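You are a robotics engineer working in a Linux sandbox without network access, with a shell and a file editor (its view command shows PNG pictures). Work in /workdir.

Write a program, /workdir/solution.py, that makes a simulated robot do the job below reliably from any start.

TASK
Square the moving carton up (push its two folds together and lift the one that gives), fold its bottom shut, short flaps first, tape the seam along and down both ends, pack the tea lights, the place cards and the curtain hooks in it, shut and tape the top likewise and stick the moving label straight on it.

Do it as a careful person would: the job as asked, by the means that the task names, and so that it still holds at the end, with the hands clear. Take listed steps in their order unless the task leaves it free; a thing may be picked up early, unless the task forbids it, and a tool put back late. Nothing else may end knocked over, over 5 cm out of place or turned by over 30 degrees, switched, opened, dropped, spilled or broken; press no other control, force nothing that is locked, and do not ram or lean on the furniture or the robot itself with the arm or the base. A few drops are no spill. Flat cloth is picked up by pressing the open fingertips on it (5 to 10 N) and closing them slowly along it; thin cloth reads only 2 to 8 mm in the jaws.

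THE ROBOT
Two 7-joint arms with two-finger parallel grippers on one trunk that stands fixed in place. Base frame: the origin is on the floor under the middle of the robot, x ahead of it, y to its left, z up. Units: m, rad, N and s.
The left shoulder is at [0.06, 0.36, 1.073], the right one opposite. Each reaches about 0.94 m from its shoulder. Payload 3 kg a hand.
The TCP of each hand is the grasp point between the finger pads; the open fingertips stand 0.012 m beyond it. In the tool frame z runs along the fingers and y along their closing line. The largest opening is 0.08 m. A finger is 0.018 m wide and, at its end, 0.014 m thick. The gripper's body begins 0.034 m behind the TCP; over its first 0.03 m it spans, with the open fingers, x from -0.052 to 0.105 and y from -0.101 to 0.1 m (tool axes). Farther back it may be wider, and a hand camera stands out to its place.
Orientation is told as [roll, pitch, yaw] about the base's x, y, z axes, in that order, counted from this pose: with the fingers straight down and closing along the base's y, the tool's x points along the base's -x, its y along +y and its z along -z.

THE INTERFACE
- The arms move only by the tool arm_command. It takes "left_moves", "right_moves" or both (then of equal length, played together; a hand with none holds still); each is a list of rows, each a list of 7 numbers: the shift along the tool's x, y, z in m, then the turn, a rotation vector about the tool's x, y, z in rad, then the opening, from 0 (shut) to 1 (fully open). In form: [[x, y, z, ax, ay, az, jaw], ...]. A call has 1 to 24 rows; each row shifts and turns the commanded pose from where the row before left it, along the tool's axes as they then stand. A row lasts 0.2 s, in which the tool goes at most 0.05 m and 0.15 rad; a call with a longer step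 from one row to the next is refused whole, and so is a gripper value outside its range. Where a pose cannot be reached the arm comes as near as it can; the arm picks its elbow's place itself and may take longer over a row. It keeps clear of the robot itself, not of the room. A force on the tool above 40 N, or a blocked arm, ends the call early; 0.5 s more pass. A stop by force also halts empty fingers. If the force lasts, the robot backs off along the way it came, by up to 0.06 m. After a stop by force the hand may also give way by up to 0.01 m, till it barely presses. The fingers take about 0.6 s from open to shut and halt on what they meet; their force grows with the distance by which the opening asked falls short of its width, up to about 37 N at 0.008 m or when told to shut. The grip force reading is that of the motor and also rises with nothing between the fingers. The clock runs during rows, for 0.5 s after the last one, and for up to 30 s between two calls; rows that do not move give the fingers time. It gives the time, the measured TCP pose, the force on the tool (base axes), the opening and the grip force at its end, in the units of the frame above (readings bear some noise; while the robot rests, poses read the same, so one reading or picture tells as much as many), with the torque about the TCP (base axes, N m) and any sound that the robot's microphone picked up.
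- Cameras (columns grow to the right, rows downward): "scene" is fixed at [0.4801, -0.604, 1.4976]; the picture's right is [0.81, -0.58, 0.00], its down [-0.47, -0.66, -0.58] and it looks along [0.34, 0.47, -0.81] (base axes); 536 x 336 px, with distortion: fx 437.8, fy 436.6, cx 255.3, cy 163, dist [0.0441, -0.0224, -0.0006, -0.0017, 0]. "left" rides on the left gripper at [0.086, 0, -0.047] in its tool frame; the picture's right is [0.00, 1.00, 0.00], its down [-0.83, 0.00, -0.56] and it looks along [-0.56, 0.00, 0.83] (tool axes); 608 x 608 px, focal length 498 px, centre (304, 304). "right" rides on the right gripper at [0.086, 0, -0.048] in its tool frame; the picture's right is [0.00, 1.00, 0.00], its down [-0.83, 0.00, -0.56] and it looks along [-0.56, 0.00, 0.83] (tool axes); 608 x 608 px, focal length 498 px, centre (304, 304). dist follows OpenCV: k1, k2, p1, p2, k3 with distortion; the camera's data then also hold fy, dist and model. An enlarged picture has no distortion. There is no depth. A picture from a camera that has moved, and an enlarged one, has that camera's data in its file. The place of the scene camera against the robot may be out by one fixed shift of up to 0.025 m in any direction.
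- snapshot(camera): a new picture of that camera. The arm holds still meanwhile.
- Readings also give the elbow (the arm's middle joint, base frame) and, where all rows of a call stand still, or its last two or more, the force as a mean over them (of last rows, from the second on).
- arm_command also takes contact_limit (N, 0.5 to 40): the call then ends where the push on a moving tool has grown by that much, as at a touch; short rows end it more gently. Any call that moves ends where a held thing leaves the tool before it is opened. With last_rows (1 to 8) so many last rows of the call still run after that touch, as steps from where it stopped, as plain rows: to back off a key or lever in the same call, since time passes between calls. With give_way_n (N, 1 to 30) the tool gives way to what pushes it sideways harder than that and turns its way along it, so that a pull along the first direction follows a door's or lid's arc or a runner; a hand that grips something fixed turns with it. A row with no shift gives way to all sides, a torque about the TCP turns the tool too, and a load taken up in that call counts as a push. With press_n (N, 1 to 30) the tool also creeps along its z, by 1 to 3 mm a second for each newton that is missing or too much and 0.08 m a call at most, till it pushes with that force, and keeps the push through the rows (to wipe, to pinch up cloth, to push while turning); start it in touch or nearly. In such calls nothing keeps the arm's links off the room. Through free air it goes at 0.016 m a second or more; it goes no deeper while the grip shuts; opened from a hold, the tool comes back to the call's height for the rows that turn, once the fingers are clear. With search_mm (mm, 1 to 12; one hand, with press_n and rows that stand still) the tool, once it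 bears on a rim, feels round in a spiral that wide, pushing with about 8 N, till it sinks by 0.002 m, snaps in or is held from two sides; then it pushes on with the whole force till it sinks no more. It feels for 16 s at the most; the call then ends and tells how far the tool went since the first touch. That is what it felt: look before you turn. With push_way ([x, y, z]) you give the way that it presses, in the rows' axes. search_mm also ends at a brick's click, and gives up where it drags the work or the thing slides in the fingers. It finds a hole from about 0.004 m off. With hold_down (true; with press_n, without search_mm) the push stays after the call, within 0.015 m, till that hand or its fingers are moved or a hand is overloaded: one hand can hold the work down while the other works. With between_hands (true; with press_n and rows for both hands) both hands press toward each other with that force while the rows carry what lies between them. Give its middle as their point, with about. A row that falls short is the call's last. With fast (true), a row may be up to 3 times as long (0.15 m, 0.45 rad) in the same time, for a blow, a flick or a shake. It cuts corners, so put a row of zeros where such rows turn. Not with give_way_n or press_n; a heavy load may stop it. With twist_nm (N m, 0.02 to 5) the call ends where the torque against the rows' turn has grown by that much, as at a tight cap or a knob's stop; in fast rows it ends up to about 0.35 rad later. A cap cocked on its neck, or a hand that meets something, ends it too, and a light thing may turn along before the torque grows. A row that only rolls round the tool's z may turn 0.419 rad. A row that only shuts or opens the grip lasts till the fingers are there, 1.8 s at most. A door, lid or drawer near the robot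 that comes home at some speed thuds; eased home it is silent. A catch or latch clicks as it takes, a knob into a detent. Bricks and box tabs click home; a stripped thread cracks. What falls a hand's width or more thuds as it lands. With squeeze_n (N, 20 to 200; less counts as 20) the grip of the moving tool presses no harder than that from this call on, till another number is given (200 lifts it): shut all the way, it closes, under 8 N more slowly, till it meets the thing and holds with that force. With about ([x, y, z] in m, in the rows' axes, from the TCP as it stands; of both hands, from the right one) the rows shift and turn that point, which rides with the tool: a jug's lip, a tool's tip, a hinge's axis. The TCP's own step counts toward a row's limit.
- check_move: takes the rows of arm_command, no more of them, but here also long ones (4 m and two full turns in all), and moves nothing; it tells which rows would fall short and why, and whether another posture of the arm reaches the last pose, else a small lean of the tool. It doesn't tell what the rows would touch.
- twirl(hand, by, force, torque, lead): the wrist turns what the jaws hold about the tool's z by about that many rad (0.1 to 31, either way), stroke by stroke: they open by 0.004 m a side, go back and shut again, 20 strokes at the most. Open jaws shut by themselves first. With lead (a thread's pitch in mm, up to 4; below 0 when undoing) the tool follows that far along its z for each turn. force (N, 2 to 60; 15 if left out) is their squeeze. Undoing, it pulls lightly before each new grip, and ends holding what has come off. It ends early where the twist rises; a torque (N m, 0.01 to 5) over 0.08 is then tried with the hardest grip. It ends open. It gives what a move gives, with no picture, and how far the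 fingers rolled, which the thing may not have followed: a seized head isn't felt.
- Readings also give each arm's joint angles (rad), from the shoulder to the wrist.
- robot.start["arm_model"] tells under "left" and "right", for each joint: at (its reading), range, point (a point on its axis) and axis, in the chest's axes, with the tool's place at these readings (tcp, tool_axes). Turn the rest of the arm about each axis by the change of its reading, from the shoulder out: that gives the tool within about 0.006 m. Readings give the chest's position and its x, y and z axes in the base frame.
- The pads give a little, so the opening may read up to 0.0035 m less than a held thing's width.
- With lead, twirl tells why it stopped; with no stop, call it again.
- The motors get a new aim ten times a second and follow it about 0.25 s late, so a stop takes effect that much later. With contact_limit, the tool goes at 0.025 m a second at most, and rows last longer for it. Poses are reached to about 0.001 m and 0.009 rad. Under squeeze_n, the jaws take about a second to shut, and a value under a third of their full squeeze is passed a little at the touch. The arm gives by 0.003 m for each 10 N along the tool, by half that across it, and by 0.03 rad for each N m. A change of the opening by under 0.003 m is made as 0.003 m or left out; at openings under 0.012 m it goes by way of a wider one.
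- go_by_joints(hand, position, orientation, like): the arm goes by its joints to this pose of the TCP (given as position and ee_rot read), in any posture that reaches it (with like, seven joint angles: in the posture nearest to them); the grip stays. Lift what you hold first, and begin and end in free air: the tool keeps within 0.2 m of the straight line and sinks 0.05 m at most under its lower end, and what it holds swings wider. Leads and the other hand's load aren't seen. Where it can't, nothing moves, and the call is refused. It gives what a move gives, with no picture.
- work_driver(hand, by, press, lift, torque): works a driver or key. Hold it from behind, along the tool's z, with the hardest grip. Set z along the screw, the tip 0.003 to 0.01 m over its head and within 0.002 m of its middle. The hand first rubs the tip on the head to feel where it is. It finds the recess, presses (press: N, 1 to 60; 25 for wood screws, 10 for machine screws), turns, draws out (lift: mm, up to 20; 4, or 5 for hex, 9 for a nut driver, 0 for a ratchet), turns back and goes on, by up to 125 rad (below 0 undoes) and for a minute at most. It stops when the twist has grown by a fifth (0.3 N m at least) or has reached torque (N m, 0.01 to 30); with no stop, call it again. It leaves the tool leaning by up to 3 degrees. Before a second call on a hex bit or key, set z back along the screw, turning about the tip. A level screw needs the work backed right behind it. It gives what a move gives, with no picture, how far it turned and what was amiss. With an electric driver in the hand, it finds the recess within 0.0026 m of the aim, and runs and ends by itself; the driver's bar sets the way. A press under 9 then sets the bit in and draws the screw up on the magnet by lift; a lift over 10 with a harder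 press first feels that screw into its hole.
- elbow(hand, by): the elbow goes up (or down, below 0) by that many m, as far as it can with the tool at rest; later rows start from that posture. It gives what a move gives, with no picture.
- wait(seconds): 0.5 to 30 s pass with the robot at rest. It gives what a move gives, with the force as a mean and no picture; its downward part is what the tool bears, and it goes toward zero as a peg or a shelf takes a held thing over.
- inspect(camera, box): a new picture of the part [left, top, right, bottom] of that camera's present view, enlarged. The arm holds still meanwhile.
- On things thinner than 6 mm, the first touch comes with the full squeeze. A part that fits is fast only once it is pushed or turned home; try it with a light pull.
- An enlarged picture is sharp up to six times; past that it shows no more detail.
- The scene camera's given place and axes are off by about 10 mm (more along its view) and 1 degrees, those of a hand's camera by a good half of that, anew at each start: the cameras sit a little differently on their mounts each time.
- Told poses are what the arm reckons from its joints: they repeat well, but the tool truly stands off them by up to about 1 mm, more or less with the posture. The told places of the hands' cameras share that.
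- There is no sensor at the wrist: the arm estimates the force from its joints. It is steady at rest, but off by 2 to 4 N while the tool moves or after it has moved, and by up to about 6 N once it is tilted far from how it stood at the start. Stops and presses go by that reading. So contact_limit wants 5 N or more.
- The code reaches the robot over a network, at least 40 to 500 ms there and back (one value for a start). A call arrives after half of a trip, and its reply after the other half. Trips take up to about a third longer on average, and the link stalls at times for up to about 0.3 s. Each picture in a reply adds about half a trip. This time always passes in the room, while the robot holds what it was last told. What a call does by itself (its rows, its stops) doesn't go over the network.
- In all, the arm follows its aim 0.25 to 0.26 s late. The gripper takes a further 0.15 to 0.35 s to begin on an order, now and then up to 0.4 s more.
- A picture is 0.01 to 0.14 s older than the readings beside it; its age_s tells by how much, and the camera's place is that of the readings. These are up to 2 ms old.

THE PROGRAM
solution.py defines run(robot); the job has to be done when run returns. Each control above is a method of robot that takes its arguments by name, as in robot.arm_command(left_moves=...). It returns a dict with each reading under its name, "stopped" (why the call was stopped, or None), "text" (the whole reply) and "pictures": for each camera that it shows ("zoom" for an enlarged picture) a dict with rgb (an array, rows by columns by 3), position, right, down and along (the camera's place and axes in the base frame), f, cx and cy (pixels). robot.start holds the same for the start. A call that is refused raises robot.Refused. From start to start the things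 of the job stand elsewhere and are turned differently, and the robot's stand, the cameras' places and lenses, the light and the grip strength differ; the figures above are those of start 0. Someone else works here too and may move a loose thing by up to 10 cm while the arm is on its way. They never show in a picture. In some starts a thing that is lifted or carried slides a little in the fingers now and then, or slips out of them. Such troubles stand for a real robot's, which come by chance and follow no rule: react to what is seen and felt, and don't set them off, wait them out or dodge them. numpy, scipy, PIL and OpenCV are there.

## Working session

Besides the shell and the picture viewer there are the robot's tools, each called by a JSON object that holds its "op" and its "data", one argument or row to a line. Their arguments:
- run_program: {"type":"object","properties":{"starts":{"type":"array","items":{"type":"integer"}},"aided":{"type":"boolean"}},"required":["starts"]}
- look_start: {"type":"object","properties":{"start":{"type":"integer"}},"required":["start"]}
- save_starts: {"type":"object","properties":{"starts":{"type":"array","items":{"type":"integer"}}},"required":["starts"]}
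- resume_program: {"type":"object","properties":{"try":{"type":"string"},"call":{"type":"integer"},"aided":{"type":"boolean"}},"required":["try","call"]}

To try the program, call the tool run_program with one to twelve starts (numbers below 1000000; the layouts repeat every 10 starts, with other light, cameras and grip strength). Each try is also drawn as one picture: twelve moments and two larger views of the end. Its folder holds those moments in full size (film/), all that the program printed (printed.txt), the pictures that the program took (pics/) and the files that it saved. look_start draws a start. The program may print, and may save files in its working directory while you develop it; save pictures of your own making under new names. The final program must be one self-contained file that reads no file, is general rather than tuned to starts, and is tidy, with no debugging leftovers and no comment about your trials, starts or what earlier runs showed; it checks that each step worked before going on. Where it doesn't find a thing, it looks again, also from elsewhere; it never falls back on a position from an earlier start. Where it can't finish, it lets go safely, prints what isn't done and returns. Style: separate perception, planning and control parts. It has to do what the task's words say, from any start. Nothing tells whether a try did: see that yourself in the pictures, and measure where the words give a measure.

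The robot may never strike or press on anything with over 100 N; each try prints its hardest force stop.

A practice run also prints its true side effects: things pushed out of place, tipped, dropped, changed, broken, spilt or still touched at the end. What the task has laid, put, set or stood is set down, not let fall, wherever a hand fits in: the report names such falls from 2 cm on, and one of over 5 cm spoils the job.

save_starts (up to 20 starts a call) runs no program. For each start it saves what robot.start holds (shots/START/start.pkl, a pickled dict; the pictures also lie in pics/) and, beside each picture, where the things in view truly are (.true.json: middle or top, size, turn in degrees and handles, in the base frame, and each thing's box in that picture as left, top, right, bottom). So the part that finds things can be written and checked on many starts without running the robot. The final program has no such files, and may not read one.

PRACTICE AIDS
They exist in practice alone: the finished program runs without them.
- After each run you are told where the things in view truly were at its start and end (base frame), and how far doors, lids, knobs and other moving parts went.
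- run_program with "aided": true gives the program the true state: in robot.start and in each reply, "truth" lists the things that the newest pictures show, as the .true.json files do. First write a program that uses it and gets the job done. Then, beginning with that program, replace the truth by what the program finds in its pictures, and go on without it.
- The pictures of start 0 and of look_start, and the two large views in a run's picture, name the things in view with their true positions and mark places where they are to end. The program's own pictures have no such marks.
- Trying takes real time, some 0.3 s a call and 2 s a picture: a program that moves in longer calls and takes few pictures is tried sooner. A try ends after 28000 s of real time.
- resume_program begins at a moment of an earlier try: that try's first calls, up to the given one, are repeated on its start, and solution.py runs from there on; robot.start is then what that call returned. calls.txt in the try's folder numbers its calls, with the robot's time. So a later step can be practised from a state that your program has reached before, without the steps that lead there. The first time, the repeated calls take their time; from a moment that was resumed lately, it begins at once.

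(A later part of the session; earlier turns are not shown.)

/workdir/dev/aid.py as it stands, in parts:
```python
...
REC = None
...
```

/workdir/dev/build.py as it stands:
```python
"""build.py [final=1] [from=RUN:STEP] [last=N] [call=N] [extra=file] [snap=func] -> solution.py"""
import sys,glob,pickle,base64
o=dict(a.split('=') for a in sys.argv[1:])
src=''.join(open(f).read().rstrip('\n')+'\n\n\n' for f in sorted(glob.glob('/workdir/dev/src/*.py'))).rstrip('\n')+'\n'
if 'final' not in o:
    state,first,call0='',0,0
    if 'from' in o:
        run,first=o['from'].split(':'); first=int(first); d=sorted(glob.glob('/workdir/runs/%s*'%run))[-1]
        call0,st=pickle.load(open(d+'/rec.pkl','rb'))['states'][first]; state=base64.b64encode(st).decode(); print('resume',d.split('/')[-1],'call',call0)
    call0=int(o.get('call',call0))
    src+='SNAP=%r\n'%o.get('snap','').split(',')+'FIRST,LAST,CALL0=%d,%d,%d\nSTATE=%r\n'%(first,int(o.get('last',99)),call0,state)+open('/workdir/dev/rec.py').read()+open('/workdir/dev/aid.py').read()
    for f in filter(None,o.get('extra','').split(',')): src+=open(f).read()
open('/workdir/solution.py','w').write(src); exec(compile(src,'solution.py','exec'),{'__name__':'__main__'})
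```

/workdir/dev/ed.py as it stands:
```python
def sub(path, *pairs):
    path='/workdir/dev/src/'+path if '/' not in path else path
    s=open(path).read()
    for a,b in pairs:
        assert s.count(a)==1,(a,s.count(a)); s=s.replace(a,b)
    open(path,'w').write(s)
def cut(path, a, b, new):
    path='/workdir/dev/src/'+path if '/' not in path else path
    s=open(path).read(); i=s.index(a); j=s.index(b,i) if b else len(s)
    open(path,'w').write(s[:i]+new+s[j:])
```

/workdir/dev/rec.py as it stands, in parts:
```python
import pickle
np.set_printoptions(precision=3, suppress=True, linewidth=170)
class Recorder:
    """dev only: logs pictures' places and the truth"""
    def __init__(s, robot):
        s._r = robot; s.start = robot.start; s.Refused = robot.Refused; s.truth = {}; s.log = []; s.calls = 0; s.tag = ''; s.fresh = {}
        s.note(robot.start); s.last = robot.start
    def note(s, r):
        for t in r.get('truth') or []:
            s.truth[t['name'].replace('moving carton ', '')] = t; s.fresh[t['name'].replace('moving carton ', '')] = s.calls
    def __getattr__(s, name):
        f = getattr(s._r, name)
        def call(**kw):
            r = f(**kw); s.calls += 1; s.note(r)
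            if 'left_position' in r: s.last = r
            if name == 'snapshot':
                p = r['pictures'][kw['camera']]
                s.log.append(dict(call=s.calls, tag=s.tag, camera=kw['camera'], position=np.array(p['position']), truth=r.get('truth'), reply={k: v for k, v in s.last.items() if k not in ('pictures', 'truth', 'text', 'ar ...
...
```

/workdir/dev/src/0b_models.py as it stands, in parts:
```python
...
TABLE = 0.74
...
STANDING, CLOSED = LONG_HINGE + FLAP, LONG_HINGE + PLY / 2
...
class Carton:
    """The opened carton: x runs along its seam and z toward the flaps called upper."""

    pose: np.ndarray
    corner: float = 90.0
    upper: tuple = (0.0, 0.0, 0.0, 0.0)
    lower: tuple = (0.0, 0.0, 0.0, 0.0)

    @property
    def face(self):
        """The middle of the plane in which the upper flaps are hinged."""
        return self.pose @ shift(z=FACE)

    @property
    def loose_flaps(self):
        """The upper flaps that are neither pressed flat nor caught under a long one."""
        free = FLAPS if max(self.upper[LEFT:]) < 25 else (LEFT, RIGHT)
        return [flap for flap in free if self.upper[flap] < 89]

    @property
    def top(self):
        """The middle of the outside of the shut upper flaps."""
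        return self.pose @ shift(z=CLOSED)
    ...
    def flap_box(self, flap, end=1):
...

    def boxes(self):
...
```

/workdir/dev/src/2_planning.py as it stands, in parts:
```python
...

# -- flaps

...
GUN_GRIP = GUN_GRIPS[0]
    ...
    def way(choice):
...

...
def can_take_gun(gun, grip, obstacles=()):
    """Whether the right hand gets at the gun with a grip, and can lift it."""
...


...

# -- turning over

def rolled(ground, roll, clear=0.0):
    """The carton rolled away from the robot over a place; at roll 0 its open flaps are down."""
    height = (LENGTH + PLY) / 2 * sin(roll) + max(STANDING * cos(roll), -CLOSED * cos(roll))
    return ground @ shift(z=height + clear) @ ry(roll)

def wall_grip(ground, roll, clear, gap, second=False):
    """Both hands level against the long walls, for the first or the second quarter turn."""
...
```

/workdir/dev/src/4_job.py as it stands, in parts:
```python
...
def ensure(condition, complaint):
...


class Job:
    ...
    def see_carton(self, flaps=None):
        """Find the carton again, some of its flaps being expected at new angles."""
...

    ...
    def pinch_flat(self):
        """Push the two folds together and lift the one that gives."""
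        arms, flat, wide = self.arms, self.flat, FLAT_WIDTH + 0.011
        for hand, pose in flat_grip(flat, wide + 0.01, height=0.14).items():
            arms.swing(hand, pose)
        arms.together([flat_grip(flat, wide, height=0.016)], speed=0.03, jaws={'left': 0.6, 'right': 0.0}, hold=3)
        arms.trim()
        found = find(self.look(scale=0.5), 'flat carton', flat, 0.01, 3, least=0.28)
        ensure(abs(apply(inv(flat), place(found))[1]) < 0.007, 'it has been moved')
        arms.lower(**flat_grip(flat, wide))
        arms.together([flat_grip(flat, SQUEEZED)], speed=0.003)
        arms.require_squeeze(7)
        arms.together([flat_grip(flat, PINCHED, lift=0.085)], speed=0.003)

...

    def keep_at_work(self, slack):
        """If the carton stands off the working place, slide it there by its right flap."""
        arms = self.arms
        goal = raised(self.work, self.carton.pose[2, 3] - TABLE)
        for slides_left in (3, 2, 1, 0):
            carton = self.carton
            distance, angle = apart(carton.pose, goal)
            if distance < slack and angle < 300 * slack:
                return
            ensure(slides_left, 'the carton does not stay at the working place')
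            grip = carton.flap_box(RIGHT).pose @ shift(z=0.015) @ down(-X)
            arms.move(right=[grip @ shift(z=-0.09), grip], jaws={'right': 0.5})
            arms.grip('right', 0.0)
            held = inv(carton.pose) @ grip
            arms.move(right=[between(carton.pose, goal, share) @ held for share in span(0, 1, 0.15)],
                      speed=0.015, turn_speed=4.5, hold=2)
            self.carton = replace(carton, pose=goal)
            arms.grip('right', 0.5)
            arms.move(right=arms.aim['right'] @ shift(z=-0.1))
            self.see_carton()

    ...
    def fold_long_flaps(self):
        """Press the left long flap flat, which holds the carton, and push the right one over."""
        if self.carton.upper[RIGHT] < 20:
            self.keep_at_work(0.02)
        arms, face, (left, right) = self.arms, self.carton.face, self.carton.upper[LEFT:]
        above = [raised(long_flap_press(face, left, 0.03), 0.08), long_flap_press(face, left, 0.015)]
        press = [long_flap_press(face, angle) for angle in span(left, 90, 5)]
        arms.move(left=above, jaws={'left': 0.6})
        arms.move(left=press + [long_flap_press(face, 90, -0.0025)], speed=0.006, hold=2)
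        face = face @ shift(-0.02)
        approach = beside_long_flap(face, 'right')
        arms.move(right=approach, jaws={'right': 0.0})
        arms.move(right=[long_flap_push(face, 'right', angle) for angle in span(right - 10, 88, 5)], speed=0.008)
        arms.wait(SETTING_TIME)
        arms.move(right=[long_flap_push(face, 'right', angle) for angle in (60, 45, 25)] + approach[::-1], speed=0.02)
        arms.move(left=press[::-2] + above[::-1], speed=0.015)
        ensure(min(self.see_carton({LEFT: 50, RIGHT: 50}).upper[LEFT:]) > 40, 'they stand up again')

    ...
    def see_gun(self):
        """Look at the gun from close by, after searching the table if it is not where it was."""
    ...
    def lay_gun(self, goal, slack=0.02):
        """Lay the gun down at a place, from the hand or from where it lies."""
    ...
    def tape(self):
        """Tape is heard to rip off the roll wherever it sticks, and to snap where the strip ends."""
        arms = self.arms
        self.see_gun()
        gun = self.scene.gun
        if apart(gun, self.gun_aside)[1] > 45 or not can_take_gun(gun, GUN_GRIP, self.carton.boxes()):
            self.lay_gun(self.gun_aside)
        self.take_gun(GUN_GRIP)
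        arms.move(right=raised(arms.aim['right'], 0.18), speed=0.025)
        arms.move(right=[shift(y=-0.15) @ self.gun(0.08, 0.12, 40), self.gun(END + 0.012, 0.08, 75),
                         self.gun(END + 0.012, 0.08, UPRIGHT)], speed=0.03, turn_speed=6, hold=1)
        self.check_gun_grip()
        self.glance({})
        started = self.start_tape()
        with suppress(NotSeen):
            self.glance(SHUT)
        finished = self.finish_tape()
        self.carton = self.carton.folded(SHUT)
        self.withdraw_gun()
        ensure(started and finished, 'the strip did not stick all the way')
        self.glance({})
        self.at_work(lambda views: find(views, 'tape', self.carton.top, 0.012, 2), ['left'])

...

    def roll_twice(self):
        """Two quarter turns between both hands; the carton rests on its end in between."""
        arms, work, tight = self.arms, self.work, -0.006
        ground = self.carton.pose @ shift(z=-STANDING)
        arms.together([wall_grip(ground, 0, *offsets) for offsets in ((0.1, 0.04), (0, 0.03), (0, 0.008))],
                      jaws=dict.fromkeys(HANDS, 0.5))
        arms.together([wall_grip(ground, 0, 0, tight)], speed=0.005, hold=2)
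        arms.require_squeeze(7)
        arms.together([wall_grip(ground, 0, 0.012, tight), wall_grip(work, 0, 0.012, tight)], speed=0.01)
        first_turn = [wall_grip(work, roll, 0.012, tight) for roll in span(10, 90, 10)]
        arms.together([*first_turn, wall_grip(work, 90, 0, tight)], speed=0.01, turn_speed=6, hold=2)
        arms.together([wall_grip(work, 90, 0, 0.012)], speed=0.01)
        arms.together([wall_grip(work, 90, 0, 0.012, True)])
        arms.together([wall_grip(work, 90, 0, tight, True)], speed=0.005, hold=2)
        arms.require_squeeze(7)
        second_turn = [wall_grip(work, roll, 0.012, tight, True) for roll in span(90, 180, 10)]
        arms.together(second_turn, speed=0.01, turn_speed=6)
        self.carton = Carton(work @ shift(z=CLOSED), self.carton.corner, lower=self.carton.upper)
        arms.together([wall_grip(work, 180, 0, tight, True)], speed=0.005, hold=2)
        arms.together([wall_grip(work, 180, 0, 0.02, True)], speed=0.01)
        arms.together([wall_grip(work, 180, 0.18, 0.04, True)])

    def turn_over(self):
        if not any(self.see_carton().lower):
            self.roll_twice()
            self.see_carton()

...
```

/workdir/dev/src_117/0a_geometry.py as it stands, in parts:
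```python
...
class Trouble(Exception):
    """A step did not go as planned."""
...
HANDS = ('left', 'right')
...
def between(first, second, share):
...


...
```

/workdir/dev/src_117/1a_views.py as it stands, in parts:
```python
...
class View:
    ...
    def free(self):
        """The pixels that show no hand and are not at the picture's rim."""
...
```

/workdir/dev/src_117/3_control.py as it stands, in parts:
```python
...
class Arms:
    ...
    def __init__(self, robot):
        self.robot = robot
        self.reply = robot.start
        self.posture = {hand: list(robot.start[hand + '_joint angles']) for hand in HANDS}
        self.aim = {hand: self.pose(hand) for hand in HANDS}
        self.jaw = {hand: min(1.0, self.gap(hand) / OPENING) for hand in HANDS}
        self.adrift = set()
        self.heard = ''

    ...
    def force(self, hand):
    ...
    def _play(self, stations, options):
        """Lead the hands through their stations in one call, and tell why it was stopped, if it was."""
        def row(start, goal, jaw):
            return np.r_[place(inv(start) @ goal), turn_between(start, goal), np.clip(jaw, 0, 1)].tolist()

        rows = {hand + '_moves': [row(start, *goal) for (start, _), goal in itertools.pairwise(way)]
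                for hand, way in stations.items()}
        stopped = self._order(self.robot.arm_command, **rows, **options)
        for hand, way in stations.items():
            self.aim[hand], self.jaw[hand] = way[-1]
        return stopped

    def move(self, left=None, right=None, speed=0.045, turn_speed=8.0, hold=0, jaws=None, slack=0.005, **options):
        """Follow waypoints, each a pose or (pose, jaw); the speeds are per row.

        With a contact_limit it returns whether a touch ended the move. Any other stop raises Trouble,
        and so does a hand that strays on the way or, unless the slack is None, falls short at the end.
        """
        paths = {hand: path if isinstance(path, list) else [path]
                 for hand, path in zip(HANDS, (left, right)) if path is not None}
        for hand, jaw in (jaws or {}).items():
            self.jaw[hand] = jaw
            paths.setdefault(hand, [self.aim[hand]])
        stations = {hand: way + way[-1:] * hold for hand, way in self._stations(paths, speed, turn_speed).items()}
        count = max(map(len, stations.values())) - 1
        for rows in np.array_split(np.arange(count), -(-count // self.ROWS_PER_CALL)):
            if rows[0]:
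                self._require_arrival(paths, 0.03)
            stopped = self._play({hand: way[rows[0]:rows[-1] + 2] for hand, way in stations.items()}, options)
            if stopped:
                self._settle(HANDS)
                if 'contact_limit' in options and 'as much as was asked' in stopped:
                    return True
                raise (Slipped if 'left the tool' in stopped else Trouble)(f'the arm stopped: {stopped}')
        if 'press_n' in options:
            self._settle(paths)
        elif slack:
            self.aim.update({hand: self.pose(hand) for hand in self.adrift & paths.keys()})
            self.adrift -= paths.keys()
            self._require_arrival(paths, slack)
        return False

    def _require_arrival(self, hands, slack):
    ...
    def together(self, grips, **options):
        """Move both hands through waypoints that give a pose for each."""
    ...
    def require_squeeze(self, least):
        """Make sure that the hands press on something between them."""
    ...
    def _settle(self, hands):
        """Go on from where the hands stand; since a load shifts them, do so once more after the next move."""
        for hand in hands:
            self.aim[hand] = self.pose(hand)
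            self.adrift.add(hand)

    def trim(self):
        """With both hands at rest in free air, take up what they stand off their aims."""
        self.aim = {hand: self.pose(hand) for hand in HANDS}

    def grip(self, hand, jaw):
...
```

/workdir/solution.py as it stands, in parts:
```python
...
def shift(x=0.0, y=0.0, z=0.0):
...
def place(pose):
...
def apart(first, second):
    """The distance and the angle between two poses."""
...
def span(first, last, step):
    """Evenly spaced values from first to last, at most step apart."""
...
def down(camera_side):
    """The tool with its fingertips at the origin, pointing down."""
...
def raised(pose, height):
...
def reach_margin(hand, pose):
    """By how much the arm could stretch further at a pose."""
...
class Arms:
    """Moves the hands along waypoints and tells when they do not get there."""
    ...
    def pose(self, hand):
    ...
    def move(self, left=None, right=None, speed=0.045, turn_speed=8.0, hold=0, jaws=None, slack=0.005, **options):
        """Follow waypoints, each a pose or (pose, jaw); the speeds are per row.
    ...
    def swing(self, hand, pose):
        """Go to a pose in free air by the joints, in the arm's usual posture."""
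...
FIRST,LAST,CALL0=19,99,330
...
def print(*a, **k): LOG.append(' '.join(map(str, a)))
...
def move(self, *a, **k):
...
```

View /workdir/runs/118_start109/film.png

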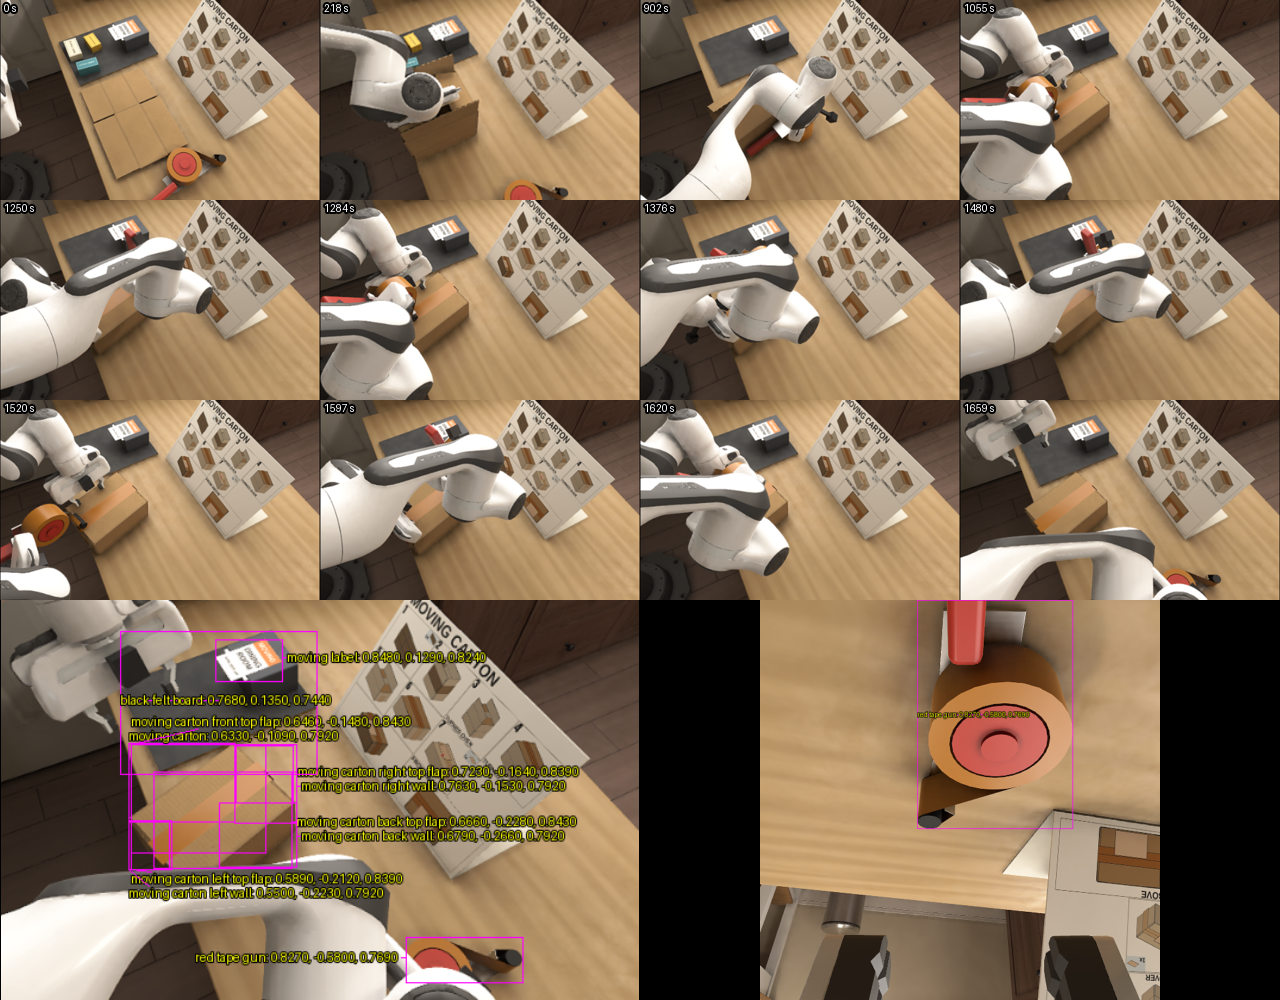

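```bash
cd /workdir; grep -l "roller est.* 2[01]N" runs/1[01]*/log.txt | tail -8; f=$(grep -l "roller est.* 2[01]N" runs/1[01]*/log.txt | grep -v 118_ | tail -1); echo $f; grep -A1 "draw_gun\|held gun" $f | cut -c1-190 | tail -26; echo; grep "roller est\|!!\|carton p\|Could" runs/118_start109/log.txt | tail -32 | cut -c1-150
```

```text
runs/107_start78/log.txt
runs/108_start78/log.txt
runs/109_start41/log.txt
runs/109_start78/log.txt
runs/110_start41/log.txt
runs/111_start41/log.txt
runs/112_start78/log.txt
runs/118_start109/log.txt
runs/112_start78/log.txt
     roller est (-136 -2 -6) slant 33.9 gap 0.0226 21N true (-135 -14) slant 35.9 y -0 1 q4 2.94 off -0.1 M 0.29 cx 0.652 F[ 4 -2 -4] rip
   #182 draw_gun:1887  l F[-1 -1 21] e[ 1  0 13] r LIM4 q[-0.4 -0.3 0.2 2.9 1.5 1.5 -0.9] rip
     roller est (-94 0 5) slant 13.1 gap 0.0301 21N true (-123 -56) slant 33.5 y 2 -1 q4 2.92 off 1.3 M 0.89 cx 0.652 F[-2 -1 -6] rip, rip
--
  held gun p105 s0.75 [  0.   -0.2 -17.9] -5.7 true [  0.   -0.3 -21.1] -6.4
  carton p106 s0.70 (0.653 -0.224 0.793|-1) moved (0 -0 0.0) c92 [86 86 50 50] err (-1 -1 0.3) c-0 [-2, -2, -2, 0] tilt 90
--
   #387 draw_gun:1887  l F[ 0  1 11] e[0 0 6] r F[ 8 -1 -3] e[2 0 1] rip
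     roller est (117 1 -45) slant 84.6 gap 0.0226 21N true (126 -47) slant 82.0 y 0 1 q4 1.38 off -1.2 M -0.48 cx 0.652 F[ 8 -1 -3] rip
   #389 draw_gun:1887  l F[-1  0 11] e[0 0 6] r F[10 -1 -4] e[2 0 0] 
     roller est (58 6 -27) slant 102.2 gap 0.0304 21N true (126 -47) slant 81.3 y -4 3 q4 1.39 off -2.0 M -0.90 cx 0.652 F[10 -1 -4] 
   #391 draw_gun:1887  l F[-1  1 11] e[0 0 6] r F[ 8 -2 -1] e[2 0 2] rip
     roller est (50 5 14) slant 95.7 gap 0.0310 21N true (124 2) slant 73.6 y -3 3 q4 1.57 off -1.5 M -0.62 cx 0.652 F[ 8 -2 -1] rip, rip, rip
   #393 draw_gun:1887  l F[-1  0 10] e[0 0 6] rip
     roller est (32 -1 12) slant 75.5 gap 0.0264 22N true (74 13) slant 63.2 y -5 4 q4 1.93 off -0.4 M -0.25 cx 0.652 F[ 6 -1  1] rip
--
   #400 draw_gun:1887  l F[-6  5 20] e[ 0  0 12] rip
     roller est (-14 1 12) slant 75.4 gap 0.0264 21N true (28 13) slant 63.6 y -4 4 q4 2.09 off -0.6 M -0.36 cx 0.652 F[ 6 -1  2] rip, rip
   #402 draw_gun:1887  l F[-7  6 20] e[ 0  0 12] rip
     roller est (-58 0 12) slant 75.2 gap 0.0260 21N true (-19 13) slant 64.1 y -3 2 q4 2.24 off -0.8 M -0.34 cx 0.652 F[ 4 -2  4] rip
   #404 draw_gun:1887  l F[-6  5 20] e[ 0  0 12] rip
     roller est (-108 -0 12) slant 65.7 gap 0.0239 21N true (-86 13) slant 59.7 y -1 2 q4 2.52 off -0.3 M -0.17 cx 0.652 F[ 4 -1  0] rip, rip, rip, rip
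   #407 draw_gun:1887  l F[-5  4 20] e[ 0  0 12] r F[ 4 -1 -6] e[0 0 1] rip
     roller est (-136 0 -6) slant 34.1 gap 0.0223 21N true (-135 -14) slant 35.9 y -1 0 q4 2.90 off 0.1 M 0.25 cx 0.652 F[ 4 -1 -6] rip
   #409 draw_gun:1887  l F[-2  2 19] e[ 1  0 13] rip snap
     roller est (-95 1 4) slant 13.8 gap 0.0301 21N true (-123 -55) slant 33.2 y 0 -1 q4 2.85 off 1.5 M 0.98 cx 0.653 F[-2 -2 -5] rip, rip, snap, rip

     roller est (-8 -0 9) slant 72.2 gap 0.0259 21N true (32 12) slant 60.7 y -0 3 q4 1.86 off -3.7 M -0.69 cx 0.637 F[1 0 3] riprip
     roller est (-52 0 8) slant 72.2 gap 0.0264 22N true (-8 13) slant 59.3 y -1 3 q4 2.02 off -3.7 M -0.69 cx 0.637 F[0 0 5] rip, rip
     roller est (-106 -0 3) slant 63.7 gap 0.0262 21N true (-66 12) slant 52.0 y 0 4 q4 2.30 off -2.3 M -0.26 cx 0.637 F[-1 -1  0] rip, rip, rip
     roller est (-131 1 -12) slant 30.9 gap 0.0254 21N true (-105 13) slant 20.8 y 0 4 q4 2.62 off -3.0 M -0.82 cx 0.637 F[-2 -1 -1] rip, rip
   !! #591 the gun hangs askew in the jaws ['finish_tape:2014', 'tape:2037'] [ 0.5  0.8  0.2  1.6  0.2  0.4 -0.8] [-0.6  0.1  0.2  2.6  1.1  1.6 -0.7]
Could not tape the top: the gun hangs askew in the jaws
  carton p66,67 s0.49 (0.658 -0.188 0.793|18) moved (-2 0 0.9) c87 [88 88 89 74] err (-1 -1 -0.1) c-1 [-1, '', -1, -16] tilt 90
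  carton p70 s0.51 (0.658 -0.187 0.793|18) moved (0 1 -0.3) c87 [88 88 89 73] err (-1 -0 -0.4) c-1 [-1, -2, -1, -16] tilt 90
     roller est (122 -1 -46) slant 82.1 gap 0.0221 20N true (126 -48) slant 81.2 y 1 1 q4 1.00 off -3.7 M -0.54 cx 0.636 F[ 3  0 -8] rip
     roller est (62 5 -30) slant 100.3 gap 0.0295 21N true (123 -47) slant 81.2 y 1 0 q4 0.99 off -4.8 M -1.00 cx 0.635 F[ 4  1 -7] 
     roller est (52 4 9) slant 93.8 gap 0.0305 21N true (123 -1) slant 72.4 y 1 -1 q4 1.26 off -4.3 M -1.01 cx 0.635 F[ 6  2 -7] rip, rip
     roller est (35 -0 7) slant 72.8 gap 0.0274 21N true (86 13) slant 58.1 y -1 2 q4 1.68 off -3.1 M -0.21 cx 0.635 F[-1  0 -1] rip, rip
  carton p75 s0.47 (0.658 -0.187 0.793|18) moved (-0 -0 0.3) c87 [90 90 90 90] err (0 0 -0.1) c-1 [0, 0, 0, 0] tilt 90
     roller est (-7 0 8) slant 71.6 gap 0.0266 21N true (38 12) slant 58.9 y 0 3 q4 1.86 off -4.2 M -0.68 cx 0.635 F[1 1 5] rip, rip
     roller est (-51 -0 6) slant 71.6 gap 0.0271 21N true (-3 12) slant 57.5 y -0 3 q4 2.02 off -4.3 M -0.81 cx 0.635 F[-1  0  5] rip, rip, rip
     roller est (-104 -0 0) slant 63.0 gap 0.0269 21N true (-58 13) slant 49.2 y -0 3 q4 2.29 off -2.9 M -0.04 cx 0.635 F[-2  0 -4] rip, rip, rip
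     roller est (-128 1 -14) slant 29.9 gap 0.0259 21N true (-101 12) slant 18.9 y -1 3 q4 2.60 off -4.0 M -0.82 cx 0.635 F[-1  0 -1] rip, rip
   !! #648 the gun hangs askew in the jaws ['finish_tape:2014', 'tape:2037'] [ 0.5  0.7  0.2  1.7  0.2  0.4 -0.8] [-0.6  0.2  0.2  2.6  1.1  1.6 -0.7]
Could not tape the top: the gun hangs askew in the jaws
  carton p80,81 s0.49 (0.657 -0.188 0.793|18) moved (-1 -1 0.3) c86 [88 88 90 74] err (-0 -0 0.2) c-1 [-1, '', 0, -16] tilt 90
  carton p84 s0.50 (0.658 -0.188 0.793|18) moved (0 0 -0.4) c87 [88 88 90 73] err (0 -0 -0.2) c-1 [-1, -2, 0, -16] tilt 90
     roller est (123 -1 -46) slant 82.0 gap 0.0221 21N true (124 -48) slant 81.6 y 0 1 q4 1.00 off -3.8 M -0.27 cx 0.635 F[ 4  0 -9] rip
     roller est (63 6 -30) slant 99.7 gap 0.0293 21N true (125 -47) slant 80.5 y -1 2 q4 0.99 off -4.7 M -1.01 cx 0.634 F[ 4  2 -7] 
     roller est (55 4 9) slant 92.9 gap 0.0302 21N true (125 0) slant 71.7 y -0 1 q4 1.25 off -4.7 M -0.91 cx 0.634 F[ 4  0 -5] rip, rip
     roller est (35 -1 7) slant 72.6 gap 0.0274 22N true (84 13) slant 57.9 y -1 2 q4 1.68 off -3.4 M -0.27 cx 0.634 F[-1  1  0] rip, rip
  carton p89 s0.48 (0.657 -0.188 0.793|18) moved (-0 0 0.2) c87 [90 90 90 90] err (1 1 0.1) c-1 [0, 0, 0, 0] tilt 90
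     roller est (-6 -1 7) slant 71.4 gap 0.0266 21N true (40 12) slant 58.2 y -2 3 q4 1.85 off -4.4 M -0.96 cx 0.634 F[-1  0  5] rip, rip
     roller est (-50 -0 6) slant 71.5 gap 0.0274 21N true (-1 12) slant 56.9 y -2 2 q4 2.01 off -4.4 M -0.58 cx 0.634 F[0 1 3] rip, rip
     roller est (-104 -1 -0) slant 63.0 gap 0.0269 21N true (-57 13) slant 48.6 y -2 2 q4 2.28 off -3.0 M -0.21 cx 0.634 F[ 0  0 -2] rip, rip, rip
     roller est (-130 -1 -17) slant 30.5 gap 0.0262 21N true (-100 14) slant 18.3 y -2 2 q4 2.60 off -3.3 M -0.72 cx 0.634 F[-1 -1  0] rip, rip
   !! #705 the gun hangs askew in the jaws ['finish_tape:2014', 'tape:2037'] [ 0.5  0.7  0.2  1.7  0.2  0.4 -0.8] [-0.5  0.2  0.2  2.6  1.1  1.6 -0.7]
Could not tape the top: the gun hangs askew in the jaws
```

```bash
cd /workdir; python3 dev/build.py final=1; cat >> solution.py <<'EOF'


def run(robot):
    a = Arms(robot)
    def show(tag):
        t = a.reply['text']
        print(tag, np.round(1000 * (place(a.pose('right')) - place(a.aim['right'])), 1), round(apart(a.pose('right'), a.aim['right'])[1], 1), '|', a.reply['stopped'], '|', [l for l in t.splitlines() if not any(l.startswith(k) for k in ('time', 'left_', 'right_', 'chest'))])
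    home = shift(0.6, -0.3, 1.0) @ down(-X)
    a.swing('right', home); show('home')
    far = max((shift(x, -0.3, 1.0) @ down(-X) for x in span(0.6, 1.0, 0.001)), key=lambda p: -abs(reach_margin('right', p)))
    for extra in (-0.01, -0.002, 0.003, 0.008, 0.02):
        a.move(right=shift(extra) @ far, slack=None); show('far %.3f' % extra)
        a.move(right=home, slack=None); show('  back')
        a.aim['right'] = raised(home, 0.01); a.swing('right', home)
    print(list(a.reply.keys()))
EOF
```

```text
(no output)
```

{"op": "run_program", "data": {
  "starts": [0],
  "aided": true
}}

```text
start 0: the program ran to its end; ended at 33 s after 16 calls; force stops 0; side effects: none; picture: runs/119_start0/film.png
truly, at the start (base frame, m): moving carton middle [0.738, -0.127, 0.742], turned -94.0 degrees; tea lights middle [0.657, 0.07, 0.77], turned -7.0 degrees; moving carton inside top [0.693, -0.124, 0.823], turned -94.0 degrees; place cards middle [0.636, 0.19, 0.764], turned -93.0 degrees; curtain hooks middle [0.721, 0.186, 0.766], turned -84.0 degrees; moving label middle [0.851, 0.138, 0.824], turned -89.0 degrees; moving carton back bottom flap middle [0.637, -0.281, 0.751], turned to 0.0 degrees (shut 90.0, open 0.0); moving carton front bottom flap middle [0.647, -0.121, 0.742], turned to 0.0 degrees (shut 90.0, open 0.0); moving carton left bottom flap middle [0.652, -0.091, 0.748], turned to 0.0 degrees (shut 90.0, open 0.0); moving carton right bottom flap middle [0.639, -0.311, 0.745], turned to -0.0 degrees (shut 90.0, open 0.0); moving carton back wall middle [0.728, -0.286, 0.751], turned to 178.0 degrees (shut 90.0, open 0.0); moving carton left wall middle [0.74, -0.097, 0.748], turned to 2.0 degrees (shut 90.0, open 0.0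); moving carton right wall middle [0.726, -0.317, 0.745], turned to 2.0 degrees (shut 90.0, open 0.0); black felt board middle [0.771, 0.147, 0.744], turned -89.0 degrees; label feeder middle [0.877, 0.138, 0.786], turned -89.0 degrees; moving carton back top flap middle [0.819, -0.292, 0.751], turned to 0.0 degrees (shut 90.0, open 0.0)
truly, at the end (base frame, m): moving carton middle [0.738, -0.127, 0.742], turned -94.0 degrees; tea lights middle [0.657, 0.07, 0.77], turned -7.0 degrees; moving carton inside top [0.693, -0.124, 0.823], turned -94.0 degrees; place cards middle [0.636, 0.19, 0.764], turned -93.0 degrees; curtain hooks middle [0.721, 0.186, 0.766], turned -84.0 degrees; moving label middle [0.851, 0.138, 0.824], turned -89.0 degrees; moving carton back bottom flap middle [0.637, -0.281, 0.751], turned to 0.0 degrees (shut 90.0, open 0.0); moving carton right bottom flap middle [0.639, -0.311, 0.745], turned to -0.0 degrees (shut 90.0, open 0.0); moving carton back wall middle [0.728, -0.286, 0.751], turned to 178.0 degrees (shut 90.0, open 0.0); moving carton right wall middle [0.726, -0.317, 0.745], turned to 2.0 degrees (shut 90.0, open 0.0); moving carton front bottom flap middle [0.647, -0.121, 0.742], turned to 0.0 degrees (shut 90.0, open 0.0); moving carton left bottom flap middle [0.652, -0.091, 0.748], turned to 0.0 degrees (shut 90.0, open 0.0); moving carton back top flap middle [0.819, -0.292, 0.751], turned to 0.0 degrees (shut 90.0, open 0.0); moving carton right top flap middle [0.813, -0.322, 0.745], turned to -0.0 degrees (shut 90.0, open 0.0); moving carton left wall middle [0.74, -0.097, 0.748], turned to 2.0 degrees (shut 90.0, open 0.0); red tape gun middle [0.749, -0.506, 0.769], turned -11.0 degrees
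truly, parts that move: moving carton back bottom flap turns from 90 (shut) to 0 (open) degrees: 0 at the start, 0 to 0 on the way, 0 at the end; moving carton front bottom flap turns from 90 (shut) to 0 (open) degrees: 0 at the start, 0 to 0 on the way, 0 at the end; moving carton left bottom flap turns from 90 (shut) to 0 (open) degrees: 0 at the start, 0 to 0 on the way, 0 at the end; moving carton right bottom flap turns from 90 (shut) to 0 (open) degrees: -0 at the start, -0 to -0 on the way, -0 at the end; moving carton back wall turns from 90 (shut) to 0 (open) degrees: 178 at the start, 178 to 178 on the way, 178 at the end; moving carton left wall turns from 90 (shut) to 0 (open) degrees: 2 at the start, 2 to 2 on the way, 2 at the end; moving carton right wall turns from 90 (shut) to 0 (open) degrees: 2 at the start, 2 to 2 on the way, 2 at the end; moving carton back top flap turns from 90 (shut) to 0 (open) degrees: 0 at the start, 0 to 0 on the way, 0 at the end
home [-0.2  0.2 -0.5] 0.0 | None | []
far -0.010 [-0.2 -0.7  0.5] 0.0 | None | ["right joints allow a turn about the tool's z of: [2.094, -3.84]"]
  back [ 0.2  1.  -0.8] 0.1 | None | ["right joints allow a turn about the tool's z of: [1.92, -3.665]"]
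far -0.002 [ 0.2 -0.3 -0.3] 0.1 | None | ["right joints allow a turn about the tool's z of: [2.094, -3.84]"]
  back [-0.6  0.1 -0.4] 0.2 | None | ["right joints allow a turn about the tool's z of: [1.92, -3.665]"]
far 0.003 [-1.4  0.2 -0.8] 0.0 | None | ["right joints allow a turn about the tool's z of: [0.0, 0.0]"]
  back [ 0.6 -0.5 -0.9] 0.1 | None | ["right joints allow a turn about the tool's z of: [1.92, -3.665]"]
far 0.008 [-7.   0.1 -0.5] 0.0 | None | ['right hand out of reach, approached as far as the arm can: row 6 (row 6: the arm is stretched; short by 0.007 m and 0.0 rad)', "right joints allow a turn about the tool's z of: [2.094, -3.665]"]
  back [-7.3 -0.3  0. ] 0.1 | None | ["right joints allow a turn about the tool's z of: [1.92, -3.665]"]
far 0.020 [-18.4  -0.1  -0.2] 0.1 | None | ['right hand out of reach, approached as far as the arm can: row 6 (row 6: the arm is stretched; short by 0.019 m and 0.0 rad)', "right joints allow a turn about the tool's z of: [1.92, -3.665]"]
  back [-18.5  -0.3   0.2] 0.2 | None | ["right joints allow a turn about the tool's z of: [1.92, -3.665]"]
['stopped', 'text', 'time', 'left_position', 'left_ee_rot', 'left_force', 'left_torque', 'left_finger_gap', 'left_grasp_force', 'left_joint angles', 'left_elbow', 'right_position', 'right_ee_rot', 'right_force', 'right_torque', 'right_finger_gap', 'right_grasp_force', 'right_joint angles', 'right_elbow', 'chest position', 'chest axes', 'truth', 'pictures']
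```

```bash
cd /workdir; export OMP_NUM_THREADS=1 OPENBLAS_NUM_THREADS=1
cat > /tmp/e.py <<'EOF'
exec(open('dev/ed.py').read())
sub('3_control.py',
('''        self.adrift = set()
''', '''        self.adrift = set()  # hands whose commanded pose is no longer quite their aim
'''),
('''            self.aim[hand], self.jaw[hand] = way[-1]
''', '''            self.aim[hand], self.jaw[hand] = way[-1]
            if f'{hand} hand out of reach' in self.reply['text']:
                self.adrift.add(hand)
'''),
('''        count = max(map(len, stations.values())) - 1
''', '''        count, on_aim = max(map(len, stations.values())) - 1, paths.keys() - self.adrift
'''),
('''            self.aim.update({hand: self.pose(hand) for hand in self.adrift & paths.keys()})
            self.adrift -= paths.keys()
            self._require_arrival(paths, slack)
''', '''            self._require_arrival(on_aim, slack)
            self.trim([hand for hand in self.adrift & paths.keys() if norm(self.force(hand)) < 13])
'''),
('''    def trim(self):
        """With both hands at rest in free air, take up what they stand off their aims."""
        self.aim = {hand: self.pose(hand) for hand in HANDS}
''', '''    def trim(self, hands):
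        """With some hands at rest and hardly loaded, take up what they stand off their aims."""
        for hand in hands:
            self.aim[hand] = self.pose(hand)
            self.adrift.discard(hand)
'''),
('''"""Go on from where the hands stand; since a load shifts them, do so once more after the next move."""''',
 '''"""Go on from where the hands stand; since a load shifts them, they are trimmed once they are free."""'''))
sub('4_job.py', ('arms.trim()', 'arms.trim(HANDS)'))
cut('4_job.py', '    def keep_at_work(', '    # -- flaps', '''    # -- keeping the carton in place

    def stands_at_work(self, slack):
        distance, angle = apart(self.carton.ground, self.work)
        return distance < slack and angle < 300 * slack

    def slide_by_flap(self):
        arms, ground = self.arms, self.carton.ground
        grip = self.carton.flap_box(RIGHT).pose @ shift(z=0.015) @ down(-X)
        arms.move(right=[grip @ shift(z=-0.09), grip], jaws={'right': 0.5})
        arms.grip('right', 0.0)
        arms.move(right=[between(ground, self.work, share) @ inv(ground) @ grip for share in span(0, 1, 0.15)],
                  speed=0.015, turn_speed=4.5, hold=2)
        self.carton = replace(self.carton, pose=self.work @ inv(ground) @ self.carton.pose)
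        arms.grip('right', 0.5)
        arms.move(right=arms.aim['right'] @ shift(z=-0.1))

    def clasp(self, roll, clear):
        """Take the carton between both hands and bring it over the working place."""
        arms, ground, second = self.arms, self.carton.ground, roll > 90
        arms.together([wall_grip(ground, roll, *offsets, second) for offsets in ((0.1, 0.04), (0, 0.03), (0, 0.008))],
                      jaws=dict.fromkeys(HANDS, 0.5))
        arms.together([wall_grip(ground, roll, 0, TIGHT, second)], speed=0.005, hold=2)
        arms.require_squeeze(7)
        arms.together([wall_grip(spot, roll, clear, TIGHT, second) for spot in (ground, self.work)], speed=0.01)
        self.carton = replace(self.carton, pose=self.work @ inv(ground) @ self.carton.pose)

    def unclasp(self, roll):
        arms, work, second = self.arms, self.work, roll > 90
        arms.together([wall_grip(work, roll, 0, TIGHT, second)], speed=0.005, hold=2)
        arms.together([wall_grip(work, roll, 0, 0.02, second)], speed=0.01)
        arms.together([wall_grip(work, roll, 0.18, 0.04, second)])

    def keep_at_work(self, slack):
        """If the carton stands off the working place, slide it there: by its right flap while that stands up."""
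        for slides_left in (3, 2, 1, 0):
            if self.stands_at_work(slack):
                return
            ensure(slides_left, 'the carton does not stay at the working place')
            if self.carton.upper[RIGHT] < 20:
                self.slide_by_flap()
            else:
                roll = 180 if any(self.carton.lower) else 0
                self.clasp(roll, 0.002)
                self.unclasp(roll)
            self.see_carton()

''')
cut('4_job.py', '    def roll_twice(', '    def turn_over(', '''    def roll_twice(self):
        """Two quarter turns between both hands; the carton rests on its end in between."""
        arms, work = self.arms, self.work
        self.clasp(0, 0.012)
        first_turn = [wall_grip(work, roll, 0.012, TIGHT) for roll in span(10, 90, 10)]
        arms.together([*first_turn, wall_grip(work, 90, 0, TIGHT)], speed=0.01, turn_speed=6, hold=2)
        arms.together([wall_grip(work, 90, 0, 0.012)], speed=0.01)
        arms.together([wall_grip(work, 90, 0, 0.012, True)])
        arms.together([wall_grip(work, 90, 0, TIGHT, True)], speed=0.005, hold=2)
        arms.require_squeeze(7)
        second_turn = [wall_grip(work, roll, 0.012, TIGHT, True) for roll in span(90, 180, 10)]
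        arms.together(second_turn, speed=0.01, turn_speed=6)
        self.carton = Carton(work @ shift(z=CLOSED), self.carton.corner, lower=self.carton.upper)
        self.unclasp(180)

''')
sub('4_job.py', ('''        if self.carton.upper[RIGHT] < 20:
            self.keep_at_work(0.02)
''', '''        self.keep_at_work(0.02)
'''),
('''        if apart(gun, self.gun_aside)[1] > 45 or not can_take_gun(gun, GUN_GRIP, self.carton.boxes()):
            self.lay_gun(self.gun_aside)
''', '''        handy = apart(gun, self.gun_aside)[1] < 45 and can_take_gun(gun, GUN_GRIP, self.carton.boxes())
        if not (handy and self.stands_at_work(0.025)):
            self.lay_gun(self.gun_aside)
            self.keep_at_work(0.02)
            self.see_gun()
'''))
sub('2_planning.py', ('''# -- turning over

''', '''# -- turning over

TIGHT = -0.006  # the gap at which the hands hold the carton by its walls


'''))
sub('0b_models.py', ('''    @property
    def face(self):''', '''    @property
    def ground(self):
        """The place on the table under the carton's middle."""
        return shift(z=TABLE - self.pose[2, 3]) @ self.pose

    @property
    def face(self):'''))
EOF
python3 /tmp/e.py; sed -n 90,160p dev/aid.py; cat dev/fin.py
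```

```text
    for i, v in enumerate(views): v.index = len(REC.log) - len(views) + i
    return views
Job.look = look
_move = Arms.move
QLO, QHI = np.array([[-2.86234, 2.86234], [-1.72788, 1.72788], [-2.86234, 2.86234], [0.10472, 3.03687], [-2.86234, 2.86234], [-0.57596, 3.12414], [-3.64774, 2.07694]]).T
def move(self, *a, **k):
    f = sys._getframe(1); inner = f.f_code.co_name
    while f.f_code.co_name in ('together', 'grip', 'move', 'lower'): f = f.f_back
    n = len(self.heard); r = None
    try: r = _move(self, *a, **k); return r
    finally:
        line = ' TOUCH' if r else ''
        for h in HANDS:
            F = self.force(h); e = (place(self.pose(h)) - place(self.aim[h])) * 1000
            if norm(F) > 6.5 or norm(e) > 3.5: line += ' %s F%s e%s' % (h[0], np.round(F).astype(int), np.round(e).astype(int))
            q = np.array(self.reply[h + '_joint angles']); m = np.minimum(q - QLO, QHI - q)
            if (h in k or h in (k.get('jaws') or ()) or len(a) == 2) and (m.min() < 0.12 or f.f_code.co_name == 'open_and_stand'): line += ' %s%s q%s' % (h[0], ' LIM%d' % (m.argmin() + 1) if m.min() < 0.12 else '', str(np.round(q, 1)).replace('  ', ' '))
            if inner == 'grip' and k['jaws'].get(h) == 0: line += ' gap %.4f' % self.gap(h)
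        if f.f_code.co_name in SNAP:
            REC.snapshot(camera='scene'); t = REC.truth['moving carton']
            line += ' | p%d c%s y%.0f t%.0f w%s' % (len(REC.log), np.round(t['centre'], 3), t['yaw'], t['tilt'], [round(REC.truth[k]['now']) for k in ('left wall', 'right wall') if REC.fresh.get(k) == REC.calls])
        if line or self.heard[n:]: print('   #%d %s:%d' % (REC.calls + CALL0, f.f_code.co_name, f.f_lineno), line, ' '.join(sorted(set(self.heard[n:].replace('heard:', ' ').replace(',', ' ').split()))))
Arms.move = move
_init = Trouble.__init__
def init(self, *a):
    _init(self, *a); f = sys._getframe(1); st = []
    while f and f.f_code.co_name not in ('persist', 'run'): st.append('%s:%d' % (f.f_code.co_name, f.f_lineno)); f = f.f_back
    if not isinstance(self, NotSeen): print('   !! #%d' % (REC.calls + CALL0), str(a[0])[:150], [s for s in st if not s.startswith(('move', 'together', 'ensure'))][:3], *(np.round(JOB.arms.reply[h + '_joint angles'], 1) for h in HANDS))
Trouble.__init__ = init
STATE_KEYS = ('mount', 'scene', 'flat', 'carton', 'work', 'standing_spot', 'packed', 'gun_home', 'gun_aside', 'gun_grip', 'taken')
LENIENT = ()
def finale(job): pass
def run(robot):
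    global REC, JOB
    REC = Recorder(robot); REC.queries = []; JOB = job = Job(REC); states = {}; ok = True
    if STATE:
        st = pickle.loads(base64.b64decode(STATE)); job.arms.posture = st.pop('posture'); aim = st.pop('aim'); job.arms.aim = {h: aim[h] if apart(aim[h], job.arms.aim[h])[0] < 0.02 else job.arms.aim[h] for h in HANDS}; job.arms.jaw = st.pop('jaw'); REC.truth = {**st.pop('truth'), **REC.truth}; REC.fresh = {k: -9 for k in REC.truth}
        for k, v in st.items(): setattr(job, k, unplain(v))
    def keep(i): states[i] = (REC.calls + CALL0, pickle.dumps(dict({k: plain(getattr(job, k)) for k in STATE_KEYS}, posture=job.arms.posture, aim=job.arms.aim, jaw=job.arms.jaw, truth=REC.truth)))
    try:
        for i, (name, step) in list(enumerate(job.steps()))[FIRST:LAST]:
            if i > FIRST: job.arms.wait(0.5)
            keep(i); REC.tag = name; print('== %d %s (call %d, %.0f s)' % (i, name, REC.calls + CALL0, job.arms.reply['time']))
            ok = job.persist(name, step)
            if not ok: job.give_up(); break
        if ok: job.arms.wait(0.5); keep(min(LAST, 22)); REC.tag = 'finale'; finale(job)
    except Exception as e:
        ok = False; print('CRASH', repr(e), [(f.name, f.lineno) for f in traceback.extract_tb(e.__traceback__)][1:][-4:])
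    REC.save(mount=job.mount, states=states, queries=REC.queries); open('log.txt', 'w').write('\n'.join(LOG) + '\n')
    builtins.print('OK' if ok else 'FAILED', *[l[:90] for l in LOG if l.startswith(('Could', 'CRASH', 'The'))][:5], sep=' | ')
def finale(job):
    C = job.carton; a = job.arms
    with suppress(Trouble):
        a.swing('right', viewpoint(apply(C.face, (-0.112, 0, -0.03)), 25, 30, 0.3)); job.look('right')
    for az, pitch in ((150, 55), (135, 55), (120, 55), (110, 50)):
        with suppress(Trouble):
            a.swing('right', viewpoint(apply(C.face, (0.112, 0, -0.03)), az, pitch, 0.25)); job.look('right'); break
    with suppress(Trouble):
        a.swing('right', vantage('right', place(job.work) + 0.14 * Z, 55, 47))
```

```bash
cd /workdir; export OMP_NUM_THREADS=1 OPENBLAS_NUM_THREADS=1
python3 - <<'EOF'
exec(open('dev/ed.py').read())
sub('/workdir/dev/aid.py', ('''_init = Trouble.__init__
''','''_order0 = Arms._order
def _order(self, control, **k):
    r = _order0(self, control, **k); f = sys._getframe(1)
    while f.f_code.co_name in ('together', 'grip', 'move', 'lower', '_play'): f = f.f_back
    for l in self.reply['text'].splitlines():
        if 'short by' in l or 'reach' in l: print('   ~~ #%d %s:%d' % (REC.calls + CALL0, f.f_code.co_name, f.f_lineno), l.replace(', approached as far as the arm can', '')[:170])
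    return r
Arms._order = _order
_init = Trouble.__init__
'''))
EOF
echo "ATTEMPTS = 2" > dev/att2.py
python3 dev/build.py from=f109:19 extra=dev/gunlog.py,dev/fin.py,dev/att2.py snap=clasp,unclasp
```

```text
resume f109 call 330
```

{"op": "resume_program", "data": {
  "try": "117_start109",
  "call": 330,
  "aided": true
}}

```text
start 109: the program ran to its end; ended at 1211 s after 165 calls; force stops 0; side effects: none; picture: runs/120_start109/film.png
truly, at the start (base frame, m): moving carton middle [0.725, -0.131, 0.742], turned -89.0 degrees; tea lights middle [0.657, 0.054, 0.77], turned -5.0 degrees; moving carton inside top [0.68, -0.131, 0.823], turned -89.0 degrees; place cards middle [0.631, 0.172, 0.764], turned -91.0 degrees; curtain hooks middle [0.716, 0.172, 0.766], turned -82.0 degrees; moving label middle [0.848, 0.129, 0.824], turned -87.0 degrees; moving carton back bottom flap middle [0.637, -0.292, 0.751], turned to 0.0 degrees (shut 90.0, open 0.0); moving carton right bottom flap middle [0.641, -0.322, 0.745], turned to -0.0 degrees (shut 90.0, open 0.0); black felt board middle [0.768, 0.135, 0.744], turned -87.0 degrees; moving carton front bottom flap middle [0.633, -0.132, 0.742], turned to 0.0 degrees (shut 90.0, open 0.0); moving carton left bottom flap middle [0.637, -0.102, 0.748], turned to 0.0 degrees (shut 90.0, open 0.0); moving carton back wall middle [0.728, -0.29, 0.751], turned to 178.0 degrees (shut 90.0, open 0.0); moving carton right wall middle [0.728, -0.321, 0.745], turned to 2.0 degrees (shut 90.0, open 0.0)
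truly, at the end (base frame, m): moving carton middle [0.663, -0.138, 0.792], turned -2.0 degrees; moving label middle [0.664, -0.181, 0.845], turned -92.0 degrees; moving carton back top flap middle [0.654, -0.26, 0.843], turned to 90.0 degrees (shut 90.0, open 0.0); moving carton front top flap middle [0.662, -0.178, 0.843], turned to 90.2 degrees (shut 90.0, open 0.0); moving carton left top flap middle [0.587, -0.218, 0.839], turned to 89.9 degrees (shut 90.0, open 0.0)
truly, parts that move: moving carton back bottom flap turns from 90 (shut) to 0 (open) degrees: 0 at the start, 0 to 90 on the way, 90 at the end; moving carton right bottom flap turns from 90 (shut) to 0 (open) degrees: -0 at the start, -0 to 89.7 on the way, 89.7 at the end; moving carton front bottom flap turns from 90 (shut) to 0 (open) degrees: 0 at the start, 0 to 90 on the way, 90 at the end; moving carton left bottom flap turns from 90 (shut) to 0 (open) degrees: 0 at the start, 0 to 0 on the way, 0 at the end; moving carton back wall turns from 90 (shut) to 0 (open) degrees: 178 at the start, 88.1 to 178 on the way, 88.1 at the end; moving carton right wall turns from 90 (shut) to 0 (open) degrees: 2 at the start, 2 to 91.9 on the way, 91.9 at the end; moving carton back top flap turns from 90 (shut) to 0 (open) degrees: 48.7 at the start, 48.7 to 90.3 on the way, 90 at the end; moving carton left top flap turns from 90 (shut) to 0 (open) degrees: 88.6 at the start, 88.6 to 90 on the way, 89.9 at the end
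OK
```

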